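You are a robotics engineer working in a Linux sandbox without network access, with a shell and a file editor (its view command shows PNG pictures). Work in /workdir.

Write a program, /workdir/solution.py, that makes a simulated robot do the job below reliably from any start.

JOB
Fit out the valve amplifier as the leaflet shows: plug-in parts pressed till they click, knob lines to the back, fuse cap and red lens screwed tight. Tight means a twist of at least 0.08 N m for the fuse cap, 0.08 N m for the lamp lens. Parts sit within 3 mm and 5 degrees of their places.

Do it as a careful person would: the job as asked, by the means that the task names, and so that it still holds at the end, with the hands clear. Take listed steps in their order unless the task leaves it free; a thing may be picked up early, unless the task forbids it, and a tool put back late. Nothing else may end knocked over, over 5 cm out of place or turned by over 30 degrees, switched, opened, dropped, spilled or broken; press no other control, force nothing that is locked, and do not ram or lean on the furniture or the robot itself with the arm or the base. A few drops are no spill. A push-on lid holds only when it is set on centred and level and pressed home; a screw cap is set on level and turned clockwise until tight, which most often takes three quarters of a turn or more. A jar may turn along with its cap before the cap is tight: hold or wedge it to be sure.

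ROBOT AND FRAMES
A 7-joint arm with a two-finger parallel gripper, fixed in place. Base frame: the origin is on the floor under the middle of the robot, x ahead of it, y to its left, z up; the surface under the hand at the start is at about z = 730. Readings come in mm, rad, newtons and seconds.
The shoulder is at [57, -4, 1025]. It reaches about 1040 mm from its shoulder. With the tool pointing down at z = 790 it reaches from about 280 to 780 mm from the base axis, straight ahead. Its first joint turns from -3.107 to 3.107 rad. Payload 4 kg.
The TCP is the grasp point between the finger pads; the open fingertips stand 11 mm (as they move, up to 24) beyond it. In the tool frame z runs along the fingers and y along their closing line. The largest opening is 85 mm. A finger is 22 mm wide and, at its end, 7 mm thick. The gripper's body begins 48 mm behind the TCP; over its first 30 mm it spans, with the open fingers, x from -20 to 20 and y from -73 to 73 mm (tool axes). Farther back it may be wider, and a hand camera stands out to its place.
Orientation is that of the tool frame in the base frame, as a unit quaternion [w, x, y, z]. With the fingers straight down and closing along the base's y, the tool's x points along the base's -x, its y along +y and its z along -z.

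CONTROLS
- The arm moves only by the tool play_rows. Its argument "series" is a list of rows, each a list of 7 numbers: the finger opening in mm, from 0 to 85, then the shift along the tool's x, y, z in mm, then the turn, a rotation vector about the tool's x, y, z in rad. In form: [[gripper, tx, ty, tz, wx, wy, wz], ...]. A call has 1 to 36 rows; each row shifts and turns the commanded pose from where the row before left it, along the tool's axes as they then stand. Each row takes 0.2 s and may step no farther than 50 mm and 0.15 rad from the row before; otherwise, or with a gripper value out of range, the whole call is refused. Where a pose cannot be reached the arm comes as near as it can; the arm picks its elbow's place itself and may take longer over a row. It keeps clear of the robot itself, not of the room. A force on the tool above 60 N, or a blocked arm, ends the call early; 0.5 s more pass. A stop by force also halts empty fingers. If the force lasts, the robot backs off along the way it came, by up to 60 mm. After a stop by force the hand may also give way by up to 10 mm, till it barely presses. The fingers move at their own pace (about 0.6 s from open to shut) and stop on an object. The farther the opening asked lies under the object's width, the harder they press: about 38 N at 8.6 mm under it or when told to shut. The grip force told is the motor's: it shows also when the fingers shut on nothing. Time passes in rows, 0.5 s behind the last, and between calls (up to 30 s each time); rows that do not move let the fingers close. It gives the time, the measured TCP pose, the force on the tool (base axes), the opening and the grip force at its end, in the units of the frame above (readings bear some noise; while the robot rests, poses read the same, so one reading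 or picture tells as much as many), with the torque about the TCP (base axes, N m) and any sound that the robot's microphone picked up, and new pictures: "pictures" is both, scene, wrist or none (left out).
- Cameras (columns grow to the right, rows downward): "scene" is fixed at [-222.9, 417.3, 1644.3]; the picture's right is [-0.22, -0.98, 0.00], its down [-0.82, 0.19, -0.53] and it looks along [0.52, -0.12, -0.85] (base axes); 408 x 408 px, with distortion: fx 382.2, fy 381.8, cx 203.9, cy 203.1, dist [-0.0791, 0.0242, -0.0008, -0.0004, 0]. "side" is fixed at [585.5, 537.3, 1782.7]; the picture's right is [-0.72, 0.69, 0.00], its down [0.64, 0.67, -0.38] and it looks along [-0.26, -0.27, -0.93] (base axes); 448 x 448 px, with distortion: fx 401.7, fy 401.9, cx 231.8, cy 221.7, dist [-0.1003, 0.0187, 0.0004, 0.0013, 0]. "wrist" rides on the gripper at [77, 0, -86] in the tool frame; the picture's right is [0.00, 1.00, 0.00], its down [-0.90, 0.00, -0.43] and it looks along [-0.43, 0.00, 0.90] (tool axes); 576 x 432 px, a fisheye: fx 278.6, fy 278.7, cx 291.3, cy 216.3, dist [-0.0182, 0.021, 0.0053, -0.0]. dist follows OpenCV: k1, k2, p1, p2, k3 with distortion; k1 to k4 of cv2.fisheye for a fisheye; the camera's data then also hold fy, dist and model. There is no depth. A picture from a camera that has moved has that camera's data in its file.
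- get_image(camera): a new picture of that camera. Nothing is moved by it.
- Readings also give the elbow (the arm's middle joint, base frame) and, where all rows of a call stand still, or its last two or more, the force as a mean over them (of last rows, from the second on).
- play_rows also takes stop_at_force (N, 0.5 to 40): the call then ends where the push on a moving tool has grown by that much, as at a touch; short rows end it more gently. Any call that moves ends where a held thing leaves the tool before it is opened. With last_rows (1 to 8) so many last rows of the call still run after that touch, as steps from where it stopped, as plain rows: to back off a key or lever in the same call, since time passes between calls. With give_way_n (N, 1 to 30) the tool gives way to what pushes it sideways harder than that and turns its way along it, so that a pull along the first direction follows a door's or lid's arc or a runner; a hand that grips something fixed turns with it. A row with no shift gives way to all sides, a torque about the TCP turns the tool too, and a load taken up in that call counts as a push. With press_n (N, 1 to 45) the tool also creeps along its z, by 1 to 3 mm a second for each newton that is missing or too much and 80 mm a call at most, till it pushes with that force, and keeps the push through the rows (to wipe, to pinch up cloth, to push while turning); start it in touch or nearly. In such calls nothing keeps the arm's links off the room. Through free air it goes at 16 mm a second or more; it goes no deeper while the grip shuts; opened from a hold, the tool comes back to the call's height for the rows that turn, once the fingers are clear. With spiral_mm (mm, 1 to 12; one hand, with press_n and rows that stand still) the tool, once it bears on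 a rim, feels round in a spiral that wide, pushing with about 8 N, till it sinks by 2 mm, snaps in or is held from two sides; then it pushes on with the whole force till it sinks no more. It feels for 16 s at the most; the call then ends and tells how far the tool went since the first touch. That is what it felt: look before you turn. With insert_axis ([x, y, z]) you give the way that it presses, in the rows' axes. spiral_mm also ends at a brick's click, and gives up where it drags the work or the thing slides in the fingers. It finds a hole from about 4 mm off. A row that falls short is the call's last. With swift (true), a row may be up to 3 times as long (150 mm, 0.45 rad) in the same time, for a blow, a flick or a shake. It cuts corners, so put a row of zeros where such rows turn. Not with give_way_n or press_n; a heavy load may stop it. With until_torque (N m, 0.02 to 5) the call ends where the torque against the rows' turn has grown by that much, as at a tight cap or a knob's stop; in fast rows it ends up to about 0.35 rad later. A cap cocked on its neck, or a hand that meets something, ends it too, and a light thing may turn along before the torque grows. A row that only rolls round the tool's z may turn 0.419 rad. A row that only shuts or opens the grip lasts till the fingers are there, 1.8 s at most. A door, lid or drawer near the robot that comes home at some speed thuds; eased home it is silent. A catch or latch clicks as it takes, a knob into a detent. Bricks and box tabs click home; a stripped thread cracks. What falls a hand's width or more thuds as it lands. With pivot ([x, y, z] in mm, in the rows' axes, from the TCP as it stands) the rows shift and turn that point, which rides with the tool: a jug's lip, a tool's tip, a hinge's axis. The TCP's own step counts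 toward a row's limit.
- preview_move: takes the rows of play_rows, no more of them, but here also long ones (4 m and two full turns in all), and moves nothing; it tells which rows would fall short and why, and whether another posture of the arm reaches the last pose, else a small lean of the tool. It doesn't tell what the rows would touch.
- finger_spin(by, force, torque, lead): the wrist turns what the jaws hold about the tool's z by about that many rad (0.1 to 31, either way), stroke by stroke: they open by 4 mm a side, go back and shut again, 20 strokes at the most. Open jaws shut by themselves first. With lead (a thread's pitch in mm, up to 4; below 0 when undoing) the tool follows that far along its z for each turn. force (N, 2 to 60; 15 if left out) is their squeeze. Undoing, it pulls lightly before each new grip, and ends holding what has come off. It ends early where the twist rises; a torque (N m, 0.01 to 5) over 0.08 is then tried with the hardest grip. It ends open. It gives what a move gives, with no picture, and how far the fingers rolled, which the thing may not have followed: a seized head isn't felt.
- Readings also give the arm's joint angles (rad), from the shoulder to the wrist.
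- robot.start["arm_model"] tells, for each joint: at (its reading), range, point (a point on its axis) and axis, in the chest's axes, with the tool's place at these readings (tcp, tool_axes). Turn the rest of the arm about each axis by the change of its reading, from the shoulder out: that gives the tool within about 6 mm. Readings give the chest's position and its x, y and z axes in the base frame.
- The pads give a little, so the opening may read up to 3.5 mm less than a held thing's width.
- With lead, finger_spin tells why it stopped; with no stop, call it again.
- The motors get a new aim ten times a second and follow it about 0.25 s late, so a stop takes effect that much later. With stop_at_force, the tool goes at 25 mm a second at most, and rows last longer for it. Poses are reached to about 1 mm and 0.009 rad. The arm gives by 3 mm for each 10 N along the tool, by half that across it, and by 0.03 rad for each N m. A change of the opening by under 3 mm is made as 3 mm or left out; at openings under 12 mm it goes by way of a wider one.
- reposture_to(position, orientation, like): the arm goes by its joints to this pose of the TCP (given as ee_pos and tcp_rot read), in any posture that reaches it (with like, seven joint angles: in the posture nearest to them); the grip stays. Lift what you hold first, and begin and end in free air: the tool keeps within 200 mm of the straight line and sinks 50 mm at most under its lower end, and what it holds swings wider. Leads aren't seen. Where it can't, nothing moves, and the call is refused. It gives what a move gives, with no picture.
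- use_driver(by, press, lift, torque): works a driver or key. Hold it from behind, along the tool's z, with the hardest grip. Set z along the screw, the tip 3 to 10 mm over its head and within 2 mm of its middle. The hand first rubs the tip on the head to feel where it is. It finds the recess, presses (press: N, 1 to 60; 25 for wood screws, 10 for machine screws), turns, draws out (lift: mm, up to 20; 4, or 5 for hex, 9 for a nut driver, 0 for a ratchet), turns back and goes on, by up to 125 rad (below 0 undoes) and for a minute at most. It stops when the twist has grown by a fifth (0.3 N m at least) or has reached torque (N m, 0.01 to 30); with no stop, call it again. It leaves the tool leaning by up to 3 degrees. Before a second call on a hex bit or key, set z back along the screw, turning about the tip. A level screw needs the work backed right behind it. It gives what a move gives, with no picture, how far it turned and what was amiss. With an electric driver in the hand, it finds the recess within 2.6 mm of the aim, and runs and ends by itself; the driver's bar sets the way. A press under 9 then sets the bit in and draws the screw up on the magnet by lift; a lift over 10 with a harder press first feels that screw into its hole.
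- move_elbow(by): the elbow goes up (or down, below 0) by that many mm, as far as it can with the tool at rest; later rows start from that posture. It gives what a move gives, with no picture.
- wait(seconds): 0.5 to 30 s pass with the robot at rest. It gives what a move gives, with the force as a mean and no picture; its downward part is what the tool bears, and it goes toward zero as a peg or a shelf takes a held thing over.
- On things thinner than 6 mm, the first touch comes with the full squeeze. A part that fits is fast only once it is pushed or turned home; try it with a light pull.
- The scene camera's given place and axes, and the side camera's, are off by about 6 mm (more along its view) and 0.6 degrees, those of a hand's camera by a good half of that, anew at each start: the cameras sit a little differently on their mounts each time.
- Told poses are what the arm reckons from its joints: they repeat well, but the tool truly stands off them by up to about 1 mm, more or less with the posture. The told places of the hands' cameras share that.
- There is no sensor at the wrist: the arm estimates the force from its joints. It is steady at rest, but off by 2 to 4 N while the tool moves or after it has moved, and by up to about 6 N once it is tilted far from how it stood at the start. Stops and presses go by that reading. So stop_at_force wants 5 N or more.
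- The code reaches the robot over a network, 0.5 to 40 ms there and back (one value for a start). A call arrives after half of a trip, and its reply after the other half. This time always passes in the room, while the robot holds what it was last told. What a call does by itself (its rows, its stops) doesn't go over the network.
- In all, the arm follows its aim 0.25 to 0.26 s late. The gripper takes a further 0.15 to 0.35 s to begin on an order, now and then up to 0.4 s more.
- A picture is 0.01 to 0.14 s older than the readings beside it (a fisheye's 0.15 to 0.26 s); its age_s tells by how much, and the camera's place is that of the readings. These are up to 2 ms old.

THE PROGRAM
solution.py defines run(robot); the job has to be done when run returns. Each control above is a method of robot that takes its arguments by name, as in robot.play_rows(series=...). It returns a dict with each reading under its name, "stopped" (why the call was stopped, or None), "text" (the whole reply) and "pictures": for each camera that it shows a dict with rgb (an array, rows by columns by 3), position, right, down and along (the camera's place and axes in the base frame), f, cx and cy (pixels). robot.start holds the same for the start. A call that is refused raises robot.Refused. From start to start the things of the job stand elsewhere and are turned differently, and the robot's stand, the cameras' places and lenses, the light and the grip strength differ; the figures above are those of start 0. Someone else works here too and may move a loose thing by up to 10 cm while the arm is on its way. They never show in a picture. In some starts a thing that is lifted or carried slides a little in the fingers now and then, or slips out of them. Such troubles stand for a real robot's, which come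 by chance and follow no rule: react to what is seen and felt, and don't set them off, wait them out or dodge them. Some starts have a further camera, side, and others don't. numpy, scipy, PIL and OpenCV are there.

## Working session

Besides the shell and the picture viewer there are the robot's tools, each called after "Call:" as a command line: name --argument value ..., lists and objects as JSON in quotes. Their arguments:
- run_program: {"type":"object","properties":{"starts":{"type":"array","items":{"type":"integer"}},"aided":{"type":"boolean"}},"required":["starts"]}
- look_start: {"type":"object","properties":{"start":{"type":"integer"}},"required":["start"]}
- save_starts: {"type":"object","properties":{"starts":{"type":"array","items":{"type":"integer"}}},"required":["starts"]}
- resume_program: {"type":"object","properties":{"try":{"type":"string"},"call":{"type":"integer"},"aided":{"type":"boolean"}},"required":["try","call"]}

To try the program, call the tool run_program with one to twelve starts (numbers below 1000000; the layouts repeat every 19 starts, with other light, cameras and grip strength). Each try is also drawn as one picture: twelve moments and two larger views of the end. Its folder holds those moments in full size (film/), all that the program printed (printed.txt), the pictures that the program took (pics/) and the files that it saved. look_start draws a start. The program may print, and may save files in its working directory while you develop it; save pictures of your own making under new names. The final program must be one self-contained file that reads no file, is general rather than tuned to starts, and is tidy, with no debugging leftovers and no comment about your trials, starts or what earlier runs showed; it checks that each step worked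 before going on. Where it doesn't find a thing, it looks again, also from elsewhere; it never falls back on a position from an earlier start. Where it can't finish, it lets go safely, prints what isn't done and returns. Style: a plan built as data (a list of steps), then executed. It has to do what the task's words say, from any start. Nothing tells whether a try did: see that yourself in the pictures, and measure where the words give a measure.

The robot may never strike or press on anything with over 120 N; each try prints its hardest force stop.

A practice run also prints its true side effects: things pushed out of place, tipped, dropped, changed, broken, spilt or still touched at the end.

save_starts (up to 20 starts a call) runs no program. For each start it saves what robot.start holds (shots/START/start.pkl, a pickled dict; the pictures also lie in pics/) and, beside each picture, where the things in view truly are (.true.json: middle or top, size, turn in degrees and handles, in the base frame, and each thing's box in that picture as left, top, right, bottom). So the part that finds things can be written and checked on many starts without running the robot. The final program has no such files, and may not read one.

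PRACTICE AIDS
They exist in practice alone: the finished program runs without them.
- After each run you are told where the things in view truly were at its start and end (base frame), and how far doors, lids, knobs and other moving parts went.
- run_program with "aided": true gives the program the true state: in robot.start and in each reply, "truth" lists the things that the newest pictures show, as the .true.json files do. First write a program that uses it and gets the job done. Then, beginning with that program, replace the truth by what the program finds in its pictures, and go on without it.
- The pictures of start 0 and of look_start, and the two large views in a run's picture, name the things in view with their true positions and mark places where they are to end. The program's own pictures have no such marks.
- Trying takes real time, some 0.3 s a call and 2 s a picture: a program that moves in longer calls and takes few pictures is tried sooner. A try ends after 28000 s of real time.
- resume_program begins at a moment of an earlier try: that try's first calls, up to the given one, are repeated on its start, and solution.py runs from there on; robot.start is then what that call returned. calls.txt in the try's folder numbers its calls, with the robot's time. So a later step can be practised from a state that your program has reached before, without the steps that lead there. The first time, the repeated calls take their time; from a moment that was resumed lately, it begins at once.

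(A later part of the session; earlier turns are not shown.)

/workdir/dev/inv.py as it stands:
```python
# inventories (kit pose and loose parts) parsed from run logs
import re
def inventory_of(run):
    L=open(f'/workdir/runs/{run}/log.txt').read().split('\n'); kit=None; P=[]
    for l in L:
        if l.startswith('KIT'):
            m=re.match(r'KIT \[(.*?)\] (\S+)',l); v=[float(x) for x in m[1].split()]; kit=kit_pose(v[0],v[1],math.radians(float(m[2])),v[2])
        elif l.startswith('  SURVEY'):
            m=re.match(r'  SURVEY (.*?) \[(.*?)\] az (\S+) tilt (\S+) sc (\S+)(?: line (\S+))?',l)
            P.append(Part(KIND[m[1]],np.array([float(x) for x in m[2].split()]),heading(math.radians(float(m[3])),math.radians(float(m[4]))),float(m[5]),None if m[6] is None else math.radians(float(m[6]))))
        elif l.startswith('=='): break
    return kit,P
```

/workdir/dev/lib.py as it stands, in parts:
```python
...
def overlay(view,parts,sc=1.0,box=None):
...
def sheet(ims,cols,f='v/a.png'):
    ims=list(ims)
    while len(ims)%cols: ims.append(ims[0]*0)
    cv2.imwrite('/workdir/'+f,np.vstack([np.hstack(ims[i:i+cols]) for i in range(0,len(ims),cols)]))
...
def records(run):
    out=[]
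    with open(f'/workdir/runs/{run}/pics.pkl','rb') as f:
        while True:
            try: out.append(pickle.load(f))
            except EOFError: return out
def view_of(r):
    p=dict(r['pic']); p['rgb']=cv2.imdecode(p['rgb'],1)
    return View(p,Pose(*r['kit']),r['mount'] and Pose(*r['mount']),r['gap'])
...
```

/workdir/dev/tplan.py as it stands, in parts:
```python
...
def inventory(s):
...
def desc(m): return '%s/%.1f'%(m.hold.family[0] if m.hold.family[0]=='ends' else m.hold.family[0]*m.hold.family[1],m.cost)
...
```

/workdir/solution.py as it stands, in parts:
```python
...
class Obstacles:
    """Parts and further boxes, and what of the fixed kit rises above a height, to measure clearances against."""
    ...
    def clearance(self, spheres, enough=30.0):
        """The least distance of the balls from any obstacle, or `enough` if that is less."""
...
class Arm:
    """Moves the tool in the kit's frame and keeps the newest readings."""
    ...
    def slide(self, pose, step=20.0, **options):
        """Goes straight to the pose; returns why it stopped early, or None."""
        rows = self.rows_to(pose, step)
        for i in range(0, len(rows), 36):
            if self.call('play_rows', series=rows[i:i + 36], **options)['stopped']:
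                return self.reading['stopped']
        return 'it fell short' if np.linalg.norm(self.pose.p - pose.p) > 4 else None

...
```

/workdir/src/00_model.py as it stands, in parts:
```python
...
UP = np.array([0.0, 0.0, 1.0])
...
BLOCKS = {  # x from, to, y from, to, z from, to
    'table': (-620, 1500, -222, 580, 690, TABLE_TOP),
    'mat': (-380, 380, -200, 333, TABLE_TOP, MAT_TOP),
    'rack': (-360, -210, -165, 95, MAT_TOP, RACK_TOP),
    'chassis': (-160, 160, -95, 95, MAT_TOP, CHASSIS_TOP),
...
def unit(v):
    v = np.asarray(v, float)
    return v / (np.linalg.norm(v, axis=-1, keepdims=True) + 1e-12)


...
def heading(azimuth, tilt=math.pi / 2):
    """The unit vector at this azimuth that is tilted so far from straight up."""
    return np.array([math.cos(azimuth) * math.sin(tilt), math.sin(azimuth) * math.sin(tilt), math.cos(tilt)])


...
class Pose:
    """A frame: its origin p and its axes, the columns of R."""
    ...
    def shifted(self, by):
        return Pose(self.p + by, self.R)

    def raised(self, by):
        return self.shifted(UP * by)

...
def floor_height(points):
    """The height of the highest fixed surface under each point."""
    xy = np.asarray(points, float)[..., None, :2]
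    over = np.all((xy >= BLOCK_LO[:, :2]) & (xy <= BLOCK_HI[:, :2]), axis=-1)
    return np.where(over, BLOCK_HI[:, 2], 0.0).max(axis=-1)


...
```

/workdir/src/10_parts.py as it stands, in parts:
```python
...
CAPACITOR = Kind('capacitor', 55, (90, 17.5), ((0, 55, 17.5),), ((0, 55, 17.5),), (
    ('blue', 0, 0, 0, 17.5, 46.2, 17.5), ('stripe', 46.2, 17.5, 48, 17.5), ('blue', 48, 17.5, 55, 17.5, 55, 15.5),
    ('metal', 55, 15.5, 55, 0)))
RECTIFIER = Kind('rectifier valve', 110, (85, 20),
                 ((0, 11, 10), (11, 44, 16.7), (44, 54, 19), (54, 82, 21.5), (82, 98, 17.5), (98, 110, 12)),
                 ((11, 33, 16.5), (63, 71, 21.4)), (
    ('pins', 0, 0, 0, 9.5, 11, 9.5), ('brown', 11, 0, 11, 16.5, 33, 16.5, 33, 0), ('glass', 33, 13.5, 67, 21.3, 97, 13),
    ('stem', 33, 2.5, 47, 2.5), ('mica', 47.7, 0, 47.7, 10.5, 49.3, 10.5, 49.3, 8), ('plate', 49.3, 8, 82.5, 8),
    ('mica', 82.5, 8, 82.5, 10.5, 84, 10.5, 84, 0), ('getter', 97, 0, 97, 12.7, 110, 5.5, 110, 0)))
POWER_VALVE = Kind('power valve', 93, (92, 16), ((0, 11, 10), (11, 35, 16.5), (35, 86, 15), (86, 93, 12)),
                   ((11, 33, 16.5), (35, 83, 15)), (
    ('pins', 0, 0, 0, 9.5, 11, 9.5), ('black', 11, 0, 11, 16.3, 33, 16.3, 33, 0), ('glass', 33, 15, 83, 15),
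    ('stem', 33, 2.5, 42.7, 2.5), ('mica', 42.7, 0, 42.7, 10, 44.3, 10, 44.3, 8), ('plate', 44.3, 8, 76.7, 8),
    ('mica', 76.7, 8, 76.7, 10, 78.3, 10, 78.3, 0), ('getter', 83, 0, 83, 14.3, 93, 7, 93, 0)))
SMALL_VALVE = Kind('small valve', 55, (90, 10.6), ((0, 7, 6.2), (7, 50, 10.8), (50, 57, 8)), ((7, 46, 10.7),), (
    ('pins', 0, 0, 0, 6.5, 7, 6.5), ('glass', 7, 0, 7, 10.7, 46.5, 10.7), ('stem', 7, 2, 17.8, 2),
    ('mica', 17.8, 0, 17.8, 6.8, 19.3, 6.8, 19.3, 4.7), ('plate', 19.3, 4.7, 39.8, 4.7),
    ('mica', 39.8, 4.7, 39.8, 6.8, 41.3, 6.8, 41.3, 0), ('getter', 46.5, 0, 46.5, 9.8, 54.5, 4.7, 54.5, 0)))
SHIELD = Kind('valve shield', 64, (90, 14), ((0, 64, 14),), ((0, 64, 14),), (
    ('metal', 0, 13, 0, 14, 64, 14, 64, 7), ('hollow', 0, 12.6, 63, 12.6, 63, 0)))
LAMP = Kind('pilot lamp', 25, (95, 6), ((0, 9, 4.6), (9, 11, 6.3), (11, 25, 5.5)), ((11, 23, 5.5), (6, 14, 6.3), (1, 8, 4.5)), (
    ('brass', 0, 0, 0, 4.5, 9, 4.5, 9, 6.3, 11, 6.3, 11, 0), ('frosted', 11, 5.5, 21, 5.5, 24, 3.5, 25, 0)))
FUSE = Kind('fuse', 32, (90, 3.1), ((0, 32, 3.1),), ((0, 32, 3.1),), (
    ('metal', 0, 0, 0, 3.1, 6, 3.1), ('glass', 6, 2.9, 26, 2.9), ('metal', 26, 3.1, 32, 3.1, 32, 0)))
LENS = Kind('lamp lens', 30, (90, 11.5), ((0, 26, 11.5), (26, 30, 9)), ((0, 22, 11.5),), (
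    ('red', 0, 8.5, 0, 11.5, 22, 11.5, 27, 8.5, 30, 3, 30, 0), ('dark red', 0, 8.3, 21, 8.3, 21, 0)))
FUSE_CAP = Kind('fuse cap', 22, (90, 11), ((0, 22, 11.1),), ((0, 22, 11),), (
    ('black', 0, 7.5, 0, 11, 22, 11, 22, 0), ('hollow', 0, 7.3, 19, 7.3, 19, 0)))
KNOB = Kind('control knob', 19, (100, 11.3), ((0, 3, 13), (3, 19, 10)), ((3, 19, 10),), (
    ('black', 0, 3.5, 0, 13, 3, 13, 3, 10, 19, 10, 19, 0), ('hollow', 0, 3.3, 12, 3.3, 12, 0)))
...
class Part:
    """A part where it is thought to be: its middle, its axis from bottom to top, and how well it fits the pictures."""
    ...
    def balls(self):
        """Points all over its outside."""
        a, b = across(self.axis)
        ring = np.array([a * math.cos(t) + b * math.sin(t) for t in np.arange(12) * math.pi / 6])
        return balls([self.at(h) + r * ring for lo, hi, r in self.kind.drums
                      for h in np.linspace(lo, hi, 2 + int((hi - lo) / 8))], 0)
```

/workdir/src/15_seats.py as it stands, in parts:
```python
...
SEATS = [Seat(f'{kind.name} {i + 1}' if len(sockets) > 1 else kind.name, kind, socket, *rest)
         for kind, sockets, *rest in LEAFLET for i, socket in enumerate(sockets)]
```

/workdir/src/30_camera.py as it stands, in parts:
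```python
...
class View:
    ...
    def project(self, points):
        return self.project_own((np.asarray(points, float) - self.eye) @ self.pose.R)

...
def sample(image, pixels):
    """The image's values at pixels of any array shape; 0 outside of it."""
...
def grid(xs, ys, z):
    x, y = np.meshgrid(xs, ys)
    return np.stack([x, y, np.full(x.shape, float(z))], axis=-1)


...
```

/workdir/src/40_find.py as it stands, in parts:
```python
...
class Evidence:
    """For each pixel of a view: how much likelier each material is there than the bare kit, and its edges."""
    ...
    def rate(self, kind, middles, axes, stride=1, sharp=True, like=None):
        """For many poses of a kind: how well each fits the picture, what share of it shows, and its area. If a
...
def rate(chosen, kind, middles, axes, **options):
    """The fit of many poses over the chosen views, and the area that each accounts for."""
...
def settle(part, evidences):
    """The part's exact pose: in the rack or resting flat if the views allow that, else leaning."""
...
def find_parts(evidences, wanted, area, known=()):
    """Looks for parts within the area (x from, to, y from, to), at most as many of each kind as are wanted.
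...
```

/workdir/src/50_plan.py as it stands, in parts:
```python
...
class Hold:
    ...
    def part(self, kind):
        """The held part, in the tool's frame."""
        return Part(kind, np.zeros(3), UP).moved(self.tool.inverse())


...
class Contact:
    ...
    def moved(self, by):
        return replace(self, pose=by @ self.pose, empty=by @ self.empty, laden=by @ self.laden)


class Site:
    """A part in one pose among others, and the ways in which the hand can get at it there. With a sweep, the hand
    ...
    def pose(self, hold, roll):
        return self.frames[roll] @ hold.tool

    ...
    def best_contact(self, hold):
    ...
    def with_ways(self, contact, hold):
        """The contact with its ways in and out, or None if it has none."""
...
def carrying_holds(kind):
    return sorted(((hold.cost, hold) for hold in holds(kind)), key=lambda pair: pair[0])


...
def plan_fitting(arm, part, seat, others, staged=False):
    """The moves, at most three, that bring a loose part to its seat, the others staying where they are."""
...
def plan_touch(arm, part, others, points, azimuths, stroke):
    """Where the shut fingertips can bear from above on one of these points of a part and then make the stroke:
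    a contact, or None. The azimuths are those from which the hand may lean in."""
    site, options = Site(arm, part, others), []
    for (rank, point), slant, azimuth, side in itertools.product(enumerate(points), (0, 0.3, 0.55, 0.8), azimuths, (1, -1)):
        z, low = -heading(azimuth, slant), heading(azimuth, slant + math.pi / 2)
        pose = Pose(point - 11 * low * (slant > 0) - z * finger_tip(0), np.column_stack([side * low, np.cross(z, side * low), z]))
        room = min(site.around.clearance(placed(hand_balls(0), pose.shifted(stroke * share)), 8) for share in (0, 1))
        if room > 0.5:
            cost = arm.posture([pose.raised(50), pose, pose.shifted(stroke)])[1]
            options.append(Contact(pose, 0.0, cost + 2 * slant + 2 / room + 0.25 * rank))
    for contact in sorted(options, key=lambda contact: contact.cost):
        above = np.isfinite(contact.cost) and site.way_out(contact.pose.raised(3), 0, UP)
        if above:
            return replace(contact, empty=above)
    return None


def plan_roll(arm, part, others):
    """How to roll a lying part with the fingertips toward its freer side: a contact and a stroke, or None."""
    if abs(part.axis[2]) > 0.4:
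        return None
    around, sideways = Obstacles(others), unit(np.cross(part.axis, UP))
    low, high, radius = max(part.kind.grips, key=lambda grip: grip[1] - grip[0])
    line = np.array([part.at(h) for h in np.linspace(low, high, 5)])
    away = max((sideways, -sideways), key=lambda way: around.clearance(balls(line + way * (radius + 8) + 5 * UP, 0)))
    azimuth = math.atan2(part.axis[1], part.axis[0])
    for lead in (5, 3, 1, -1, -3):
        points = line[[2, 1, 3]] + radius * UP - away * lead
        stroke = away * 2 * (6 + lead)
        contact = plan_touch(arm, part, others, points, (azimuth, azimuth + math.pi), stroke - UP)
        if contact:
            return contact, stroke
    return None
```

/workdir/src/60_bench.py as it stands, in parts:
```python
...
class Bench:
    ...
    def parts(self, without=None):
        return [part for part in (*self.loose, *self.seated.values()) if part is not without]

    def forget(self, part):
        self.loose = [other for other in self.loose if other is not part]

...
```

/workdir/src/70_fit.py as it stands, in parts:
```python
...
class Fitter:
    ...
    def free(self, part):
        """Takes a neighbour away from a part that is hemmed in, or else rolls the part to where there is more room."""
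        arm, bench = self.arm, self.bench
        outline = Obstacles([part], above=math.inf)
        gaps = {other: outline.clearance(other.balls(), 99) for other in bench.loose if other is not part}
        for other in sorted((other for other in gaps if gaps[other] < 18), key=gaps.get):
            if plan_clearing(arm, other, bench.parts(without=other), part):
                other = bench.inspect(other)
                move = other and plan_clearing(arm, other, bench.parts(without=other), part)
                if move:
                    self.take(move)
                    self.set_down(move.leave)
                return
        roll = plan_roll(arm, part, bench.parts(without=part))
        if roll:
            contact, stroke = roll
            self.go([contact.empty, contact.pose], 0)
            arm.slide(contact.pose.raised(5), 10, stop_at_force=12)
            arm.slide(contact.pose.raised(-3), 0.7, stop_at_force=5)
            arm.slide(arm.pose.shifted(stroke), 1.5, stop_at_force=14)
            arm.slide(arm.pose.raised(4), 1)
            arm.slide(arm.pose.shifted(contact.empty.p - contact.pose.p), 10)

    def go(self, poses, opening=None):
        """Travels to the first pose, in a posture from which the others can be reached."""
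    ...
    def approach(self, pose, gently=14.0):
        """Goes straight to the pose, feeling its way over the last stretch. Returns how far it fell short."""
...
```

```bash
cd /workdir; python dev/summ.py 020 1 11; for s in 0 4; do echo S$s; awk '/== power valve 2/,0' runs/020_start$s/log.txt | grep -v "repo\|TROUBLE" | cut -c1-170 | head -24; done; echo; awk '/== small valve 2/,0' runs/020_start1/log.txt | grep -v "^    " | cut -c1-150 | head -30; grep "SURVEY small" runs/020_start1/log.txt
```

```text
020_start1 | power 1: the part does not go in | small 2: the part is no longer where it was | small 2: the part is no longer where it was | small 2: the part is no longer where it was | small 2: the part is no longer where it was | small 2: the part is no longer where it was | small 2: the part is no longer where it was | small 2: the part is no longer where it was | small 2: the part is no longer where it was | small 2: the part is no longer where it was | small 2: the part is no longer where it was | small 2: the part is no longer where it was | small 2: the part is no longer where it was | END real 640 cpu 95
020_start11 | shield 1: HOLD [1.5, -0.3, 0.0] t179/0.2 | shield 1: the part does not go in | shield 1: the part seems to have been moved | END real 1273 cpu 90
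S0
== power valve 2 real 292 cpu 42
    429 play n1  [ 42.  -3. 920.] F [ 1.  -1.5 -1.8] gap 85.1  
  INSPECT power valve [-183.     5.4  758. ] az 80 tilt 92.0 sc 1.09 | true (array([ 0.2,  2. , -0. ]), 92)
  FREE power valve [-183.     5.4  758. ] az 80 tilt 92.0 sc 1.09
    446 play n1  [-167.9  -81.4  829.8] F [-0.6 -0.8 -2. ] gap 0.0  
    452 play n4 stop_at_force=12 [-177.1    4.3  801.8] F [ 0.2 -0.5 -0.7] gap 0.0  
    455 play n11 stop_at_force=5 [-178.3    5.9  796.3] F [ 0.2 -0.6  1. ] gap 0.0 stopped in row 11: the force on the tool changed by as much as was asked; the commanded
    458 play n15 stop_at_force=14 [-200.5    9.4  796. ] F [ 0.9 -1.7 -0.5] gap 0.0  
    460 play n4  [-200.2    9.4  800.6] F [-1.  -0.6 -1.1] gap 0.0  
    461 play n4  [-200.3    9.3  838.9] F [-0.8  0.3 -1.7] gap 0.0  
    463 play n1  [-200.3    9.4  838.7] F [-0.7  0.9 -2.3] gap 84.8  
  INSPECT power valve [-183.3    6.3  758. ] az 80 tilt 92.0 sc 1.09 | true (array([-0.2,  1.8, -0. ]), 92)
  FREE power valve [-183.3    6.3  758. ] az 80 tilt 92.0 sc 1.09
    476 play n1  [-168.4  -81.3  830.6] F [-2.2  0.4 -2.1] gap 0.0  
    482 play n3 stop_at_force=12 [-178.5    5.1  802.3] F [ 0.  -0.7 -0.9] gap 0.0  
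    485 play n12 stop_at_force=5 [-178.     6.6  796.3] F [-1.3 -0.3  2.8] gap 0.0  
    488 play n15 stop_at_force=14 [-199.6   10.4  795.5] F [ 0.5 -3.5  3.5] gap 0.0  
    490 play n4  [-200.1   10.6  798.9] F [-1.3 -0.9 -1.1] gap 0.0  
    491 play n4  [-200.5   11.1  831.9] F [-0.7 -0.4 -1.8] gap 0.0  
    492 play n1  [-200.5   11.   831.7] F [-0.8 -0.4 -1.7] gap 85.1  
  INSPECT power valve [-189.8    7.7  758. ] az 92 tilt 92.0 sc 1.12 | true (array([ 0.7,  1.8, -0. ]), 92)
  FREE power valve [-189.8    7.7  758. ] az 92 tilt 92.0 sc 1.12
    505 play n1  [-167.7  -80.6  830.3] F [-1.3  1.  -2.8] gap 0.0  
    513 play n3 stop_at_force=12 [-184.2    6.6  802.2] F [-1.1 -0.1 -0.2] gap 0.0  
S4
== power valve 2 real 239 cpu 36
    334 play n1  [ 23.8  -1.7 915.3] F [-0.4 -1.6  1.6] gap 85.2  
  INSPECT power valve [-184.9   16.5  758. ] az 85 tilt 92.0 sc 1.17 | true (array([ 0.3,  1.1, -0.1]), 92)
  FREE power valve [-184.9   16.5  758. ] az 85 tilt 92.0 sc 1.17
    350 play n1  [-156.6  -65.5  831.8] F [ 0.2 -0.9  0.4] gap 0.0  
    361 play n4 stop_at_force=12 [-180.3   16.7  802.5] F [-0.6  0.6  1.1] gap 0.0  
    364 play n12 stop_at_force=5 [-180.2   16.4  796.3] F [-0.6 -0.8  4.9] gap 0.0  
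    367 play n15 stop_at_force=14 [-197.8   18.9  795.3] F [-1.7 -0.1  2.4] gap 0.0 stopped in row 14: the force on the tool changed by as much as was asked; the commande
    368 play n4  [-198.2   17.6  797.9] F [-2.  -0.1 -0.3] gap 0.0  
    370 play n5  [-198.    18.   842.9] F [-1.3 -1.   0. ] gap 0.0  
    371 play n1  [-198.2   18.3  843.1] F [-0.7 -1.   0.2] gap 85.2  
  INSPECT power valve [-189.7   18.4  758. ] az 92 tilt 92.0 sc 1.16 | true (array([ 0.2,  0.2, -0.1]), 91)
  FREE power valve [-189.7   18.4  758. ] az 92 tilt 92.0 sc 1.16
    384 play n1  [-156.5  -65.4  831.6] F [ 0.2 -1.  -0.2] gap 0.0  
    394 play n5 stop_at_force=12 [-184.8   19.8  801.7] F [-0.8  0.3  1. ] gap 0.0  
    397 play n11 stop_at_force=5 [-185.1   18.7  796.7] F [-0.8 -0.8  1.5] gap 0.0 stopped in row 11: the force on the tool changed by as much as was asked; the commanded
    401 play n15 stop_at_force=14 [-208.    18.6  796.9] F [0.4 0.6 0.3] gap 0.0  
    402 play n4  [-207.8   18.1  800.3] F [-0.7 -0.4 -0.1] gap 0.0  
    404 play n5  [-207.7   17.7  845.8] F [-1.4  0.1  1.1] gap 0.0  
    405 play n1  [-207.8   17.7  845.9] F [-1.5 -0.3  1.2] gap 84.9  
  INSPECT power valve [-189.5   18.2  758. ] az 92 tilt 92.0 sc 1.17 | true (array([-0. ,  0.4, -0.1]), 91)
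  FREE power valve [-189.5   18.2  758. ] az 92 tilt 92.0 sc 1.17
    419 play n1  [-156.7  -63.5  830.5] F [-0.3  0.1 -0.6] gap 0.0  
    427 play n4 stop_at_force=12 [-184.7   19.   802.3] F [-0.3  0.2  1.6] gap 0.0  

== small valve 2 real 358 cpu 41
  INSPECT NONE at [-450.2 -120.9  740.6] | true (array([-1.6, -0.4,  0.7]), 90)
  AROUND small valve [-395.6 -217.3  740.6] az 140 tilt 90.0 sc 0.59
  AROUND small valve [-451.  -121.2  740.6] az -97 tilt 90.0 sc 0.73
  AROUND fuse [-324.4 -143.7  758. ] az 0 tilt 0.0 sc 0.70
  TROUBLE in choose the part is no longer where it was
  INSPECT NONE at [-451.  -121.2  740.6] | true (array([-0.8, -0. ,  0.7]), 90)
  AROUND small valve [-451.1 -121.2  740.6] az -97 tilt 90.0 sc 0.72
  AROUND small valve [-396.  -217.1  740.6] az 140 tilt 90.0 sc 0.62
  AROUND fuse [-324.7 -143.4  758. ] az 0 tilt 0.0 sc 0.77
  TROUBLE in choose the part is no longer where it was
  INSPECT NONE at [-451.1 -121.2  740.6] | true (array([-0.7, -0.1,  0.7]), 90)
  AROUND small valve [-450.7 -120.6  740.6] az -97 tilt 90.0 sc 0.78
  AROUND small valve [-395.8 -216.7  740.6] az 140 tilt 90.0 sc 0.62
  AROUND fuse [-324.4 -142.7  758. ] az 0 tilt 0.0 sc 0.78
  TROUBLE in choose the part is no longer where it was
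  INSPECT NONE at [-450.7 -120.6  740.6] | true (array([-1.1, -0.6,  0.7]), 90)
  AROUND small valve [-395.5 -217.   740.6] az 139 tilt 90.0 sc 0.61
  AROUND small valve [-450.4 -121.5  740.6] az -97 tilt 90.0 sc 0.73
  AROUND fuse [-324.1 -143.1  758. ] az 0 tilt 0.0 sc 0.75
  TROUBLE in choose the part is no longer where it was
  SURVEY valve shield [195.8  50.3 756. ] az 20 tilt 90.0 sc 1.34
  SURVEY valve shield [191.4 101.4 761.1] az 82 tilt 99.5 sc 1.01
  SURVEY valve shield [ 488.  -155.1  744. ] az 82 tilt 90.0 sc 0.80
  SURVEY control knob [ 166.5 -143.   751.5] az 0 tilt 0.0 sc 1.37 line 32.4
  SURVEY control knob [285.9 -70.6 751.5] az 0 tilt 0.0 sc 1.47 line 75.9
  SURVEY lamp lens [ 334.8 -141.1  753.5] az 64 tilt 90.0 sc 1.22
  SURVEY control knob [ 285.7 -137.7  751.5] az 0 tilt 0.0 sc 1.38 line 46.3
  SURVEY control knob [229.3 -70.1 751.5] az 0 tilt 0.0 sc 1.31 line 152.5
  SURVEY fuse cap [363.1 -56.4 753. ] az 0 tilt 0.0 sc 1.17
  SURVEY small valve [-375.2  103.8  752.6] az 20 tilt 90.0 sc 0.82
  SURVEY small valve [-450.2 -120.9  740.6] az -96 tilt 90.0 sc 0.72
  SURVEY small valve [-395.5 -217.2  740.6] az 141 tilt 90.0 sc 0.52
  SURVEY small valve [-450.5 -120.6  740.6] az -97 tilt 90.0 sc 0.70
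  SURVEY small valve [-396.  -216.5  740.6] az 140 tilt 90.0 sc 0.54
  SURVEY small valve [-450.3 -121.1  740.6] az -97 tilt 90.0 sc 0.85
  SURVEY small valve [-395.2 -216.5  740.6] az 140 tilt 90.0 sc 0.69
```

```bash
cd /workdir; export OMP_NUM_THREADS=1; cat > /tmp/v.py <<'E'
exec(open('/workdir/dev/lib.py').read())
ims=[]
R=[r for r in records('020_start1') if r['seat']=='small valve 2' and r['tag']=='inspect'][:2]
p=Part(SMALL_VALVE,np.array([-451,-121.2,740.6]),heading(math.radians(-97)))
for r in R: ims.append(cv2.resize(overlay(view_of(r),[]),(480,360)))
R=[r for r in records('020_start4') if r['seat']=='power valve 2' and r['tag']=='inspect'][-2:]
for r in R:
    v=view_of(r); im=overlay(v,[],1.0)
    for x0,z in ((-210,755),(-160,793),(-210,742)):
        for q in v.project(np.array([[x0,y,z] for y in range(-90,96,10)],float)): cv2.circle(im,(int(q[0]),int(q[1])),1,(255,0,255),-1)
    ims.append(cv2.resize(im,(480,360)))
sheet(ims,2)
E
python /tmp/v.py; grep "INSPECT power" runs/020_start4/log.txt | tail -8 | cut -c1-100
```

```text
  INSPECT power valve [-189.1   18.5  758. ] az 92 tilt 92.0 sc 1.17 | true (array([ 0.5,  0.1, -0.1
  INSPECT power valve [-188.8   18.   758. ] az 92 tilt 92.0 sc 1.16 | true (array([ 0.3,  0.5, -0.1
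  INSPECT power valve [-188.4   18.5  758. ] az 91 tilt 92.0 sc 1.18 | true (array([-0.1,  0. , -0.1
  INSPECT power valve [-189.3   18.7  758. ] az 91 tilt 92.0 sc 1.14 | true (array([-0.2,  0.9, -0.1
  INSPECT power valve [-189.6   18.4  758. ] az 92 tilt 92.0 sc 1.16 | true (array([ 0. ,  1.1, -0.1
  INSPECT power valve [-189.8   18.7  758. ] az 92 tilt 92.0 sc 1.16 | true (array([ 0.3,  0.9, -0.1
  INSPECT power valve [-190.    18.8  758. ] az 92 tilt 92.0 sc 1.14 | true (array([ 0.5,  0.7, -0.1
  INSPECT power valve [-189.7   18.4  758. ] az 92 tilt 92.0 sc 1.16 | true (array([ 0.2,  1.2, -0.1
```

View /workdir/v/a.png

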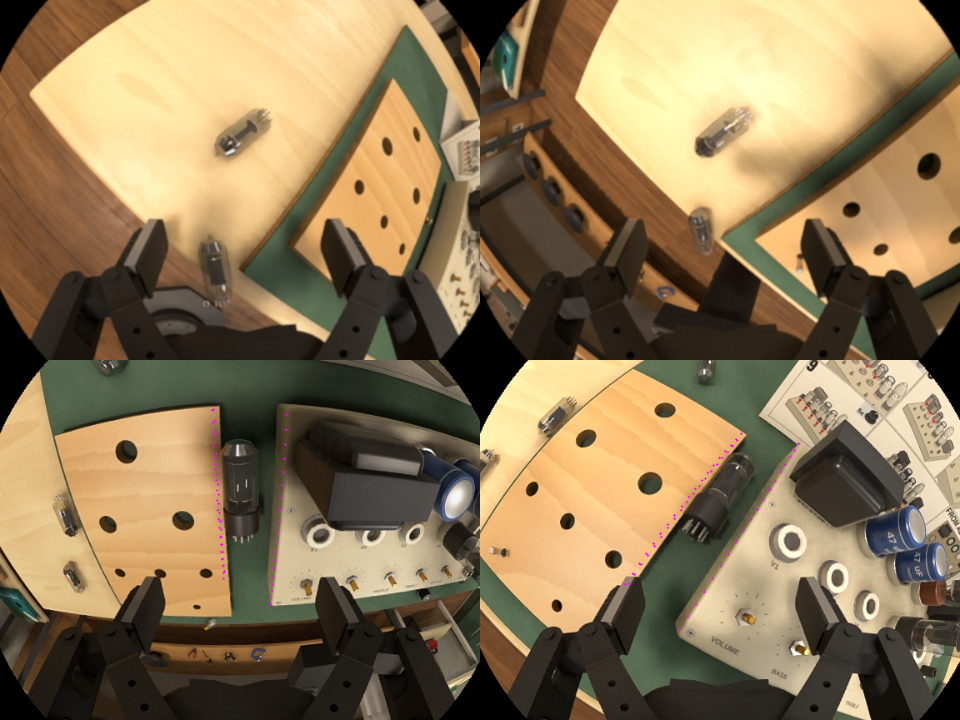

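```bash
cd /workdir; export OMP_NUM_THREADS=1; cat > /tmp/v.py <<'E'
exec(open('/workdir/dev/lib.py').read())
def edge(vs,z,axis,c,lo,hi,ch,side):
    out=[]
    for v in vs:
        t=np.arange(c-10,c+10.1,0.25); s=np.arange(lo,hi,3.)
        P=grid(t,s,z) if axis==0 else grid(s,t,z).transpose(1,0,2)
        if (v.eye[axis]-c)*side<5 or np.linalg.norm(P.mean((0,1))-v.eye)>330: continue
        px=v.project(P); ok=(sample(v.free,px).min(1)>0.99)
        if ok.sum()<12: continue
        pr=np.median(sample(v.rgb[...,ch],px)[ok],0); g=np.abs(np.gradient(cv2.GaussianBlur(pr[None],(0,0),2)[0])); out.append(t[g.argmax()])
    return np.round(out,1)
for run in ('020_start4','020_start11','020_start0'):
    vs=[view_of(r) for r in records(run) if r['tag'] in('survey','inspect')][:60]
    print(run)
    print(' rack right',edge(vs,755,0,-208,-150,80,0,-1)[:9],'left',edge(vs,755,0,-362,-150,80,0,1)[:9])
    print(' rack front',edge(vs,755,1,-165,-350,-220,0,1)[:9],'back',edge(vs,755,1,95,-350,-220,0,-1)[:9])
    print(' chassis left',edge(vs,793,0,-160,-80,30,0,1)[:9],'right',edge(vs,793,0,160,-80,30,0,-1)[:9],'front',edge(vs,793,1,-95,-140,140,0,1)[:9])
    print(' mat left',edge(vs,742,0,-380,-180,200,0,1)[:7],'right',edge(vs,742,0,380,-180,100,0,-1)[:7],'front',edge(vs,742,1,-200,-300,300,0,1)[:7],'table',edge(vs,730,1,-222,-560,500,0,1)[:7])
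R=[r for r in records('020_start1') if r['seat']=='small valve 2' and r['tag']=='inspect'][:2]
p=Part(SMALL_VALVE,np.array([-451,-121.2,740.6]),heading(math.radians(-97)))
ev=[Evidence(view_of(r)) for r in R]
print(settle(p,ev).score,[e.rate(p.kind,p.middle[None],p.axis[None],sharp=s)[0] for e in ev for s in (0,1)])
ims=[]
for e in ev:
    ims+=[cv2.resize(cv2.cvtColor(((e.foreground+1)*100).clip(0,255).astype(np.uint8),cv2.COLOR_GRAY2BGR),(480,360))]
sheet(ims,2)
print([ (q.kind.name,q.middle,q.score) for q in find_parts(ev,{SMALL_VALVE:2,SHIELD:3,LAMP:1,FUSE:1,LENS:1,FUSE_CAP:1,KNOB:5},(-516,-386,-186,-56))])
E
python /tmp/v.py
```

```text
020_start4
 rack right [-205.  -204.5 -205.5 -206.2 -205.  -205.2 -205.5 -204.8 -204.8] left [-365.5 -364.5 -365.5 -366.8 -366.  -365.8 -365.8 -365.5 -365.2]
 rack front [-165.2 -166.  -165.8 -166.5 -165.8 -164.2 -165.2 -165.  -164.5] back [93.2 93.8 93.  93.  93.5 92.8 94.2 93.2 93.2]
 chassis left [-160.  -159.  -159.5 -161.  -159.5 -160. ] right [159.  157.2 158.5 156.5 158.5 158.2] front [-94.5 -93.2 -92.8 -93.5 -92.8 -94.  -94.5 -93.2 -92.5]
 mat left [-380.2 -373.8 -381.8 -372.2 -379.  -377.8 -371.5] right [379.8 380.  380.2 380.  379.8 378.8 378.5] front [-205.  -206.8 -205.5 -204.5 -204.5 -204.8 -205.2] table [-224.2 -224.5 -223.8 -223.5]
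020_start11
 rack right [-204.5 -203.2 -205.  -205.2 -205.  -204.5 -205.  -205.  -205.5] left [-365.2 -363.8 -370.5 -366.  -365.2 -369.2 -365.  -365.5 -365. ]
 rack front [-165.  -164.8 -163.  -164.8 -165.  -166.2 -164.8 -165.2 -164.5] back [93.8 92.8 93.  93.5 93.5 93.2 94.  93.  93.5]
 chassis left [-160. -158.] right [159.2 158. ] front [-93.8 -94.5 -94.  -93.8 -93.2 -94.5]
 mat left [-379.8 -374.5 -380.  -371.2 -380.  -379.  -381.5] right [379.5 379.5 379.8 380.2 381.5 379.5 380. ] front [-204.8 -204.8 -204.5 -204.2] table [-224.8 -224.  -224.  -216.8 -225.8 -213.5 -223. ]
020_start0
 rack right [-205.  -205.  -204.8 -204.2 -205.  -204.8 -205.2 -203.5 -204. ] left [-365.5 -364.8 -364.5 -364.2 -364.8 -365.2 -363.2 -363.2 -364.2]
 rack front [-165.  -165.  -163.8 -164.8 -166.  -164.5 -164.2 -164.8 -164.5] back [93.5 93.5 92.8 93.  92.  93.2 93.  90.8 93.8]
 chassis left [-159.  -157.2 -157.8 -159.  -159.8 -159.2] right [158.5 157.8 160.  158.8 158.2] front [-95.  -93.5 -93.5 -94.2 -94.5 -93.8 -93.8 -93.2 -93. ]
 mat left [-380.  -379.  -373.5 -378.8 -379.2 -372.2 -376.8] right [379.2 379.  379.8 379.8 380.  380.  380. ] front [-205.2 -204.2] table [-225.  -223.5 -222.5 -224.2 -223.2 -222.5 -222.2]
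0.27186601913306385 [array([0.37], dtype=float32), array([0.52]), array([-0.41], dtype=float32), array([-0.17])]
[]
```

View /workdir/v/a.png

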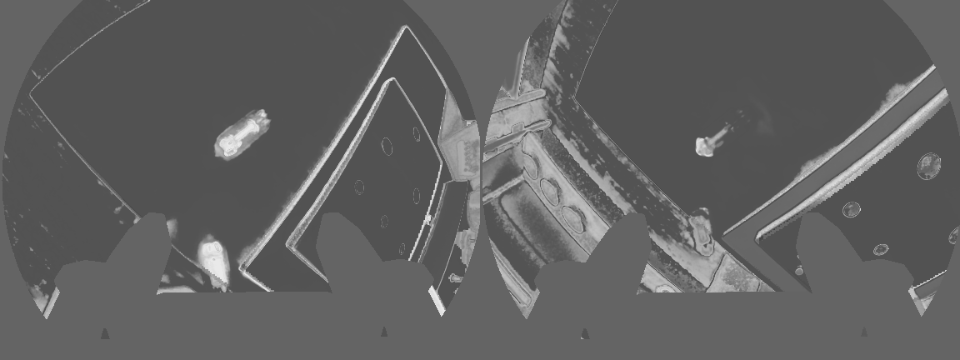

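```bash
cd /workdir; export OMP_NUM_THREADS=1; cat > dev/sub.py <<'E'
def sub(f,a,b):
    s=open(f).read(); assert s.count(a)>=1,(f,a); open(f,'w').write(s.replace(a,b,1))
def between(f,a,b,new):
    s=open(f).read(); i=s.index(a); j=s.index(b,i) if b else len(s); open(f,'w').write(s[:i]+new+s[j:])
E
python - <<'E'
exec(open('dev/sub.py').read())
sub('src/00_model.py',"(-620, 1500, -222, 580, 690","(-620, 1500, -224, 580, 690")
sub('src/00_model.py',"(-380, 380, -200, 333,","(-380, 380, -205, 333,")
sub('src/00_model.py',"(-360, -210, -165, 95,","(-365, -205, -165, 94,")
sub('src/50_plan.py',"pose.shifted(stroke * share)), 8) for share in (0, 1))","pose.shifted(stroke * share)), 8) for share in shares)")
sub('src/50_plan.py',"    site, options = Site(arm, part, others), []\n","    site, options = Site(arm, part, others), []\n    shares = np.linspace(0, 1, 2 + int(np.linalg.norm(stroke) / 15))\n")
sub('src/50_plan.py',"def plan_roll(",'''def plan_push(arm, part, others):
    """How to push a lying part lengthwise to where the hand can take it: a contact and a stroke, or None."""
    kind, ground = part.kind, float(floor_height(part.middle))
    walls, azimuth = Obstacles(others, above=ground + 1), math.atan2(part.axis[1], part.axis[0])
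    square = round(azimuth / (math.pi / 2)) * math.pi / 2
    for azimuth, sign in itertools.product([square, azimuth] if abs(square - azimuth) < 0.35 else [azimuth], (1, -1)):
        way, axis = sign * heading(azimuth), heading(azimuth, math.radians(kind.rest[0]))
        for distance in range(20, 200, 20):
            there = replace(part, middle=part.middle + way * distance, axis=axis)
            if floor_height(there.middle + way * (kind.length / 2 + 10)) != ground or walls.clearance(there.balls()) < -2:
                break
            site = Site(arm, there, others)
            contacts = ((site.best_contact(hold), hold) for cost, hold in carrying_holds(kind) if cost < 1.6)
            if any(contact and contact.cost < 2.5 and site.with_ways(contact, hold) for contact, hold in contacts):
                behind = (part.middle - way * (kind.length / 2 + 18)) * [1, 1, 0] + UP * (ground + max(2.5, kind.rest[1] - 7))
                stroke = way * (distance + 15)
                contact = plan_touch(arm, part, others, [behind], azimuth + np.arange(4) * math.pi / 2, stroke)
                if contact:
                    return contact, stroke
                break
    return None


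def plan_roll(''')
sub('src/50_plan.py','''    if abs(part.axis[2]) > 0.4:
        return None
    around, sideways''','''    around, sideways''')
between('src/70_fit.py',"        roll = plan_roll(","    def go(",'''        if abs(part.axis[2]) < 0.4:
            push = plan_push(arm, part, bench.parts(without=part))
            roll = push or plan_roll(arm, part, bench.parts(without=part))
            if roll:
                self.stroke(*roll, feel=push is None)
                bench.forget(part)
                bench.loose.append(part.moved(Pose(roll[1] * (0.9 if push else 0.4), np.eye(3))))

    def stroke(self, contact, stroke, feel):
        """Lowers the shut fingertips to the contact, or until they touch if they are to feel, and makes the stroke."""
        arm = self.arm
        self.go([contact.empty, contact.pose, contact.pose.shifted(stroke)], 0)
        short = self.approach(contact.pose.raised(5 * feel))
        if feel:
            arm.slide(contact.pose.raised(-3), 0.7, stop_at_force=5)
        if short < 3:
            arm.slide(arm.pose.shifted(stroke), 1.5 if feel else 4, stop_at_force=14)
        arm.slide(arm.pose.shifted(4 * UP if feel else -4 * unit(stroke)), 1.5)
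        arm.slide(arm.pose.shifted(contact.empty.p - contact.pose.p), 10)

''')
sub('src/70_fit.py','or else rolls the part to where there is more room."""','or else pushes or rolls the part to where there\n        is more room."""')
E
grep -n "\-360\|\-210\|\-222\|\-200" src/*.py | cut -c1-170
cat > /tmp/d.py <<'E'
__name__='x'
exec(open('/workdir/dev/tplan.py').read())
for s in (0,4,5):
    arm=Arm(R); arm.kit,loose=inventory(s)
    p=[q for q in loose if (q.kind is POWER_VALVE and abs(q.middle[0]+183)<6) or (s==5 and q.kind is LAMP)][0]
    others=[q for q in loose if q is not p and q.kind not in (CAPACITOR,RECTIFIER,POWER_VALVE)]+[x.part for x in SEATS[:4]]
    t=time.time(); r=plan_push(arm,p,others); print(s,p.middle,p.axis,r and (r[0].pose.p,r[0].pose.R[:,2],r[0].pose.R[:,0],r[0].cost,r[1]),time.time()-t)
    if r:
        q=p.moved(Pose(r[1]*0.9,np.eye(3))); mv=plan_fitting(arm,q,SEATS[4],others); print(mv and [desc(m) for m in mv])
E
python /tmp/d.py; cat dev/tfind.py
```

```text
src/00_model.py:38:OTHER_THINGS = ((590, 1500, -222, 900, 730, 800), (-620, 1500, 420, 1200, 730, 900))
src/60_bench.py:6:UNSEEN = ((-600, 580, -232, 300, 730, 815), (-360, -210, -30, 95, 730, 860))
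0 [-182.82    5.74  758.  ] [ 0.18  0.98 -0.03] None 5.936351299285889
4 [-183.66   16.9   758.  ] [ 0.1   0.99 -0.03] (array([-183.66,   81.4 ,  775.24]), array([ 0., -0., -1.]), array([-1.,  0.,  0.]), np.float64(0.8943135624304146), array([  -0., -115.,   -0.])) 6.335033655166626
['105/2.8', '55/3.8']
5 [-386.84  -91.81  736.  ] [ 0.2  -0.98 -0.09] None 8.25611162185669
exec(open('/workdir/dev/lib.py').read())
from multiprocessing import Pool
cv2.setNumThreads(1)
def one(s):
    vs,T,kit=survey(s); t0=time.time()
    ev=[Evidence(v) for v in vs]; t1=time.time()
    F=find_parts(ev,{k:n+1 for k,n in ALL.items()},(-580,580,-232,260)); t2=time.time()
    out=['== %d: %d found, %.1f+%.1f s'%(s,len(F),t1-t0,t2-t1)]; used=set(); E=[]
    for t in T:
        k=KIND[t['name']]; c=[p for p in F if p.kind is k and np.linalg.norm(p.middle-t['k'])<12]
        if not c: out.append('  MISS %s %s tilt %d'%(k.name,t['k'],t['tilt'])); continue
        p=c[0]; used.add(id(p)); e=p.middle-t['k']; E.append((k.name,*e,tiltof(p)-t['tilt'],p.score))
        if np.linalg.norm(e)>3.5 or (abs(tiltof(p)-t['tilt'])>6): out.append('  off %s %s e %s tilt %d/%d sc %.2f'%(k.name,t['k'],e,tiltof(p),t['tilt'],p.score))
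    for p in F:
        if id(p) not in used and not (p.kind is KNOB and p.axis[2]>.999 and 50<p.middle[0]<330 and p.middle[1]<-40): out[0]+=' | X %s %d,%d,%d %.2f'%(p.kind.name[:7],*p.middle,p.score)
    pickle.dump([(p.kind.name,p.middle,p.axis,p.score,id(p) in used) for p in F],open(f'data/f{s}.pkl','wb'))
    return '\n'.join(out),E
if __name__=='__main__':
    for k in ALL: stencil(k)
    S=[int(a) for a in sys.argv[1:]] or STARTS; EE=[]
    with Pool(2) as P:
        for o,E in P.imap(one,S): print(o); EE+=E
    for k in ALL:
        e=np.array([x[1:] for x in EE if x[0]==k.name])
        if len(e): print(k.name,len(e),'med|e|',np.median(np.abs(e[:,:4]),0),'score',e[:,4].min().round(2),np.median(e[:,4]).round(2))grep: warning: stray \ before -
grep: warning: stray \ before -
grep: warning: stray \ before -
```

```bash
cd /workdir; export OMP_NUM_THREADS=1; cat > /tmp/d.py <<'E'
__name__='x'
exec(open('/workdir/dev/tplan.py').read())
for s in (0,):
    arm=Arm(R); arm.kit,loose=inventory(s)
    p=[q for q in loose if (q.kind is POWER_VALVE and abs(q.middle[0]+183)<6) or (s==5 and q.kind is LAMP)][0]
    others=[q for q in loose if q is not p and q.kind not in (CAPACITOR,RECTIFIER,POWER_VALVE)]+[x.part for x in SEATS[:4]]
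    print(arm.shoulder,[(q.kind.name,q.middle,q.axis) for q in others if np.linalg.norm(q.middle-[-183,-120,750])<130])
    walls=Obstacles(others,above=743)
    for y in (-55,-75,-85,-95,-105,-115,-125,60,80):
        there=replace(p,middle=np.array([-183,y,758.]),axis=heading(math.pi/2,math.radians(92))); site=Site(arm,there,others)
        c=[(round(c.cost,1),round(cost,1),h.family) for cost,h in carrying_holds(p.kind) for c in [site.best_contact(h)] if c]
        print(y,round(walls.clearance(there.balls()),1),len(c),sorted(c)[:3])
E
python /tmp/d.py
```

```text
[  12.3  -491.14 1024.78] [('small valve', array([-179.25, -117.74,  752.6 ]), array([0.01, 1.  , 0.  ])), ('small valve', array([ -89.74, -160.84,  752.6 ]), array([0.53, 0.84, 0.  ])), ('small valve', array([-173.73, -213.08,  748.07]), array([-0.13, -0.85, -0.51])), ('pilot lamp', array([-199.53, -172.08,  748.  ]), array([ 0.99, -0.13, -0.09]))]
-55 -6.5 0 []
-75 -8.7 2 [(np.float64(2.6), np.float64(2.1), (105, -1)), (np.float64(2.7), np.float64(2.1), (105, 1))]
-85 -8.5 26 [(np.float64(1.5), np.float64(2.0), (90, -1)), (np.float64(1.5), np.float64(2.1), (105, -1)), (np.float64(1.5), np.float64(2.1), (105, 1))]
-95 -7.5 104 [(np.float64(1.4), np.float64(2.0), (81, -1)), (np.float64(1.4), np.float64(2.0), (90, -1)), (np.float64(1.5), np.float64(1.3), (90, -1))]
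-105 -2.7 122 [(np.float64(1.4), np.float64(1.4), (81, -1)), (np.float64(1.4), np.float64(1.4), (90, -1)), (np.float64(1.4), np.float64(1.5), (72, -1))]
-115 -2.7 165 [(np.float64(0.8), np.float64(1.9), (72, -1)), (np.float64(0.8), np.float64(2.0), (81, -1)), (np.float64(0.8), np.float64(2.0), (90, -1))]
-125 -2.4 181 [(np.float64(0.8), np.float64(1.4), (81, -1)), (np.float64(0.8), np.float64(1.4), (90, -1)), (np.float64(0.8), np.float64(1.5), (72, -1))]
60 6.5 0 []
80 6.5 37 [(np.float64(0.9), np.float64(1.4), (90, 1)), (np.float64(0.9), np.float64(1.7), (90, 1)), (np.float64(0.9), np.float64(1.8), (90, 1))]
```

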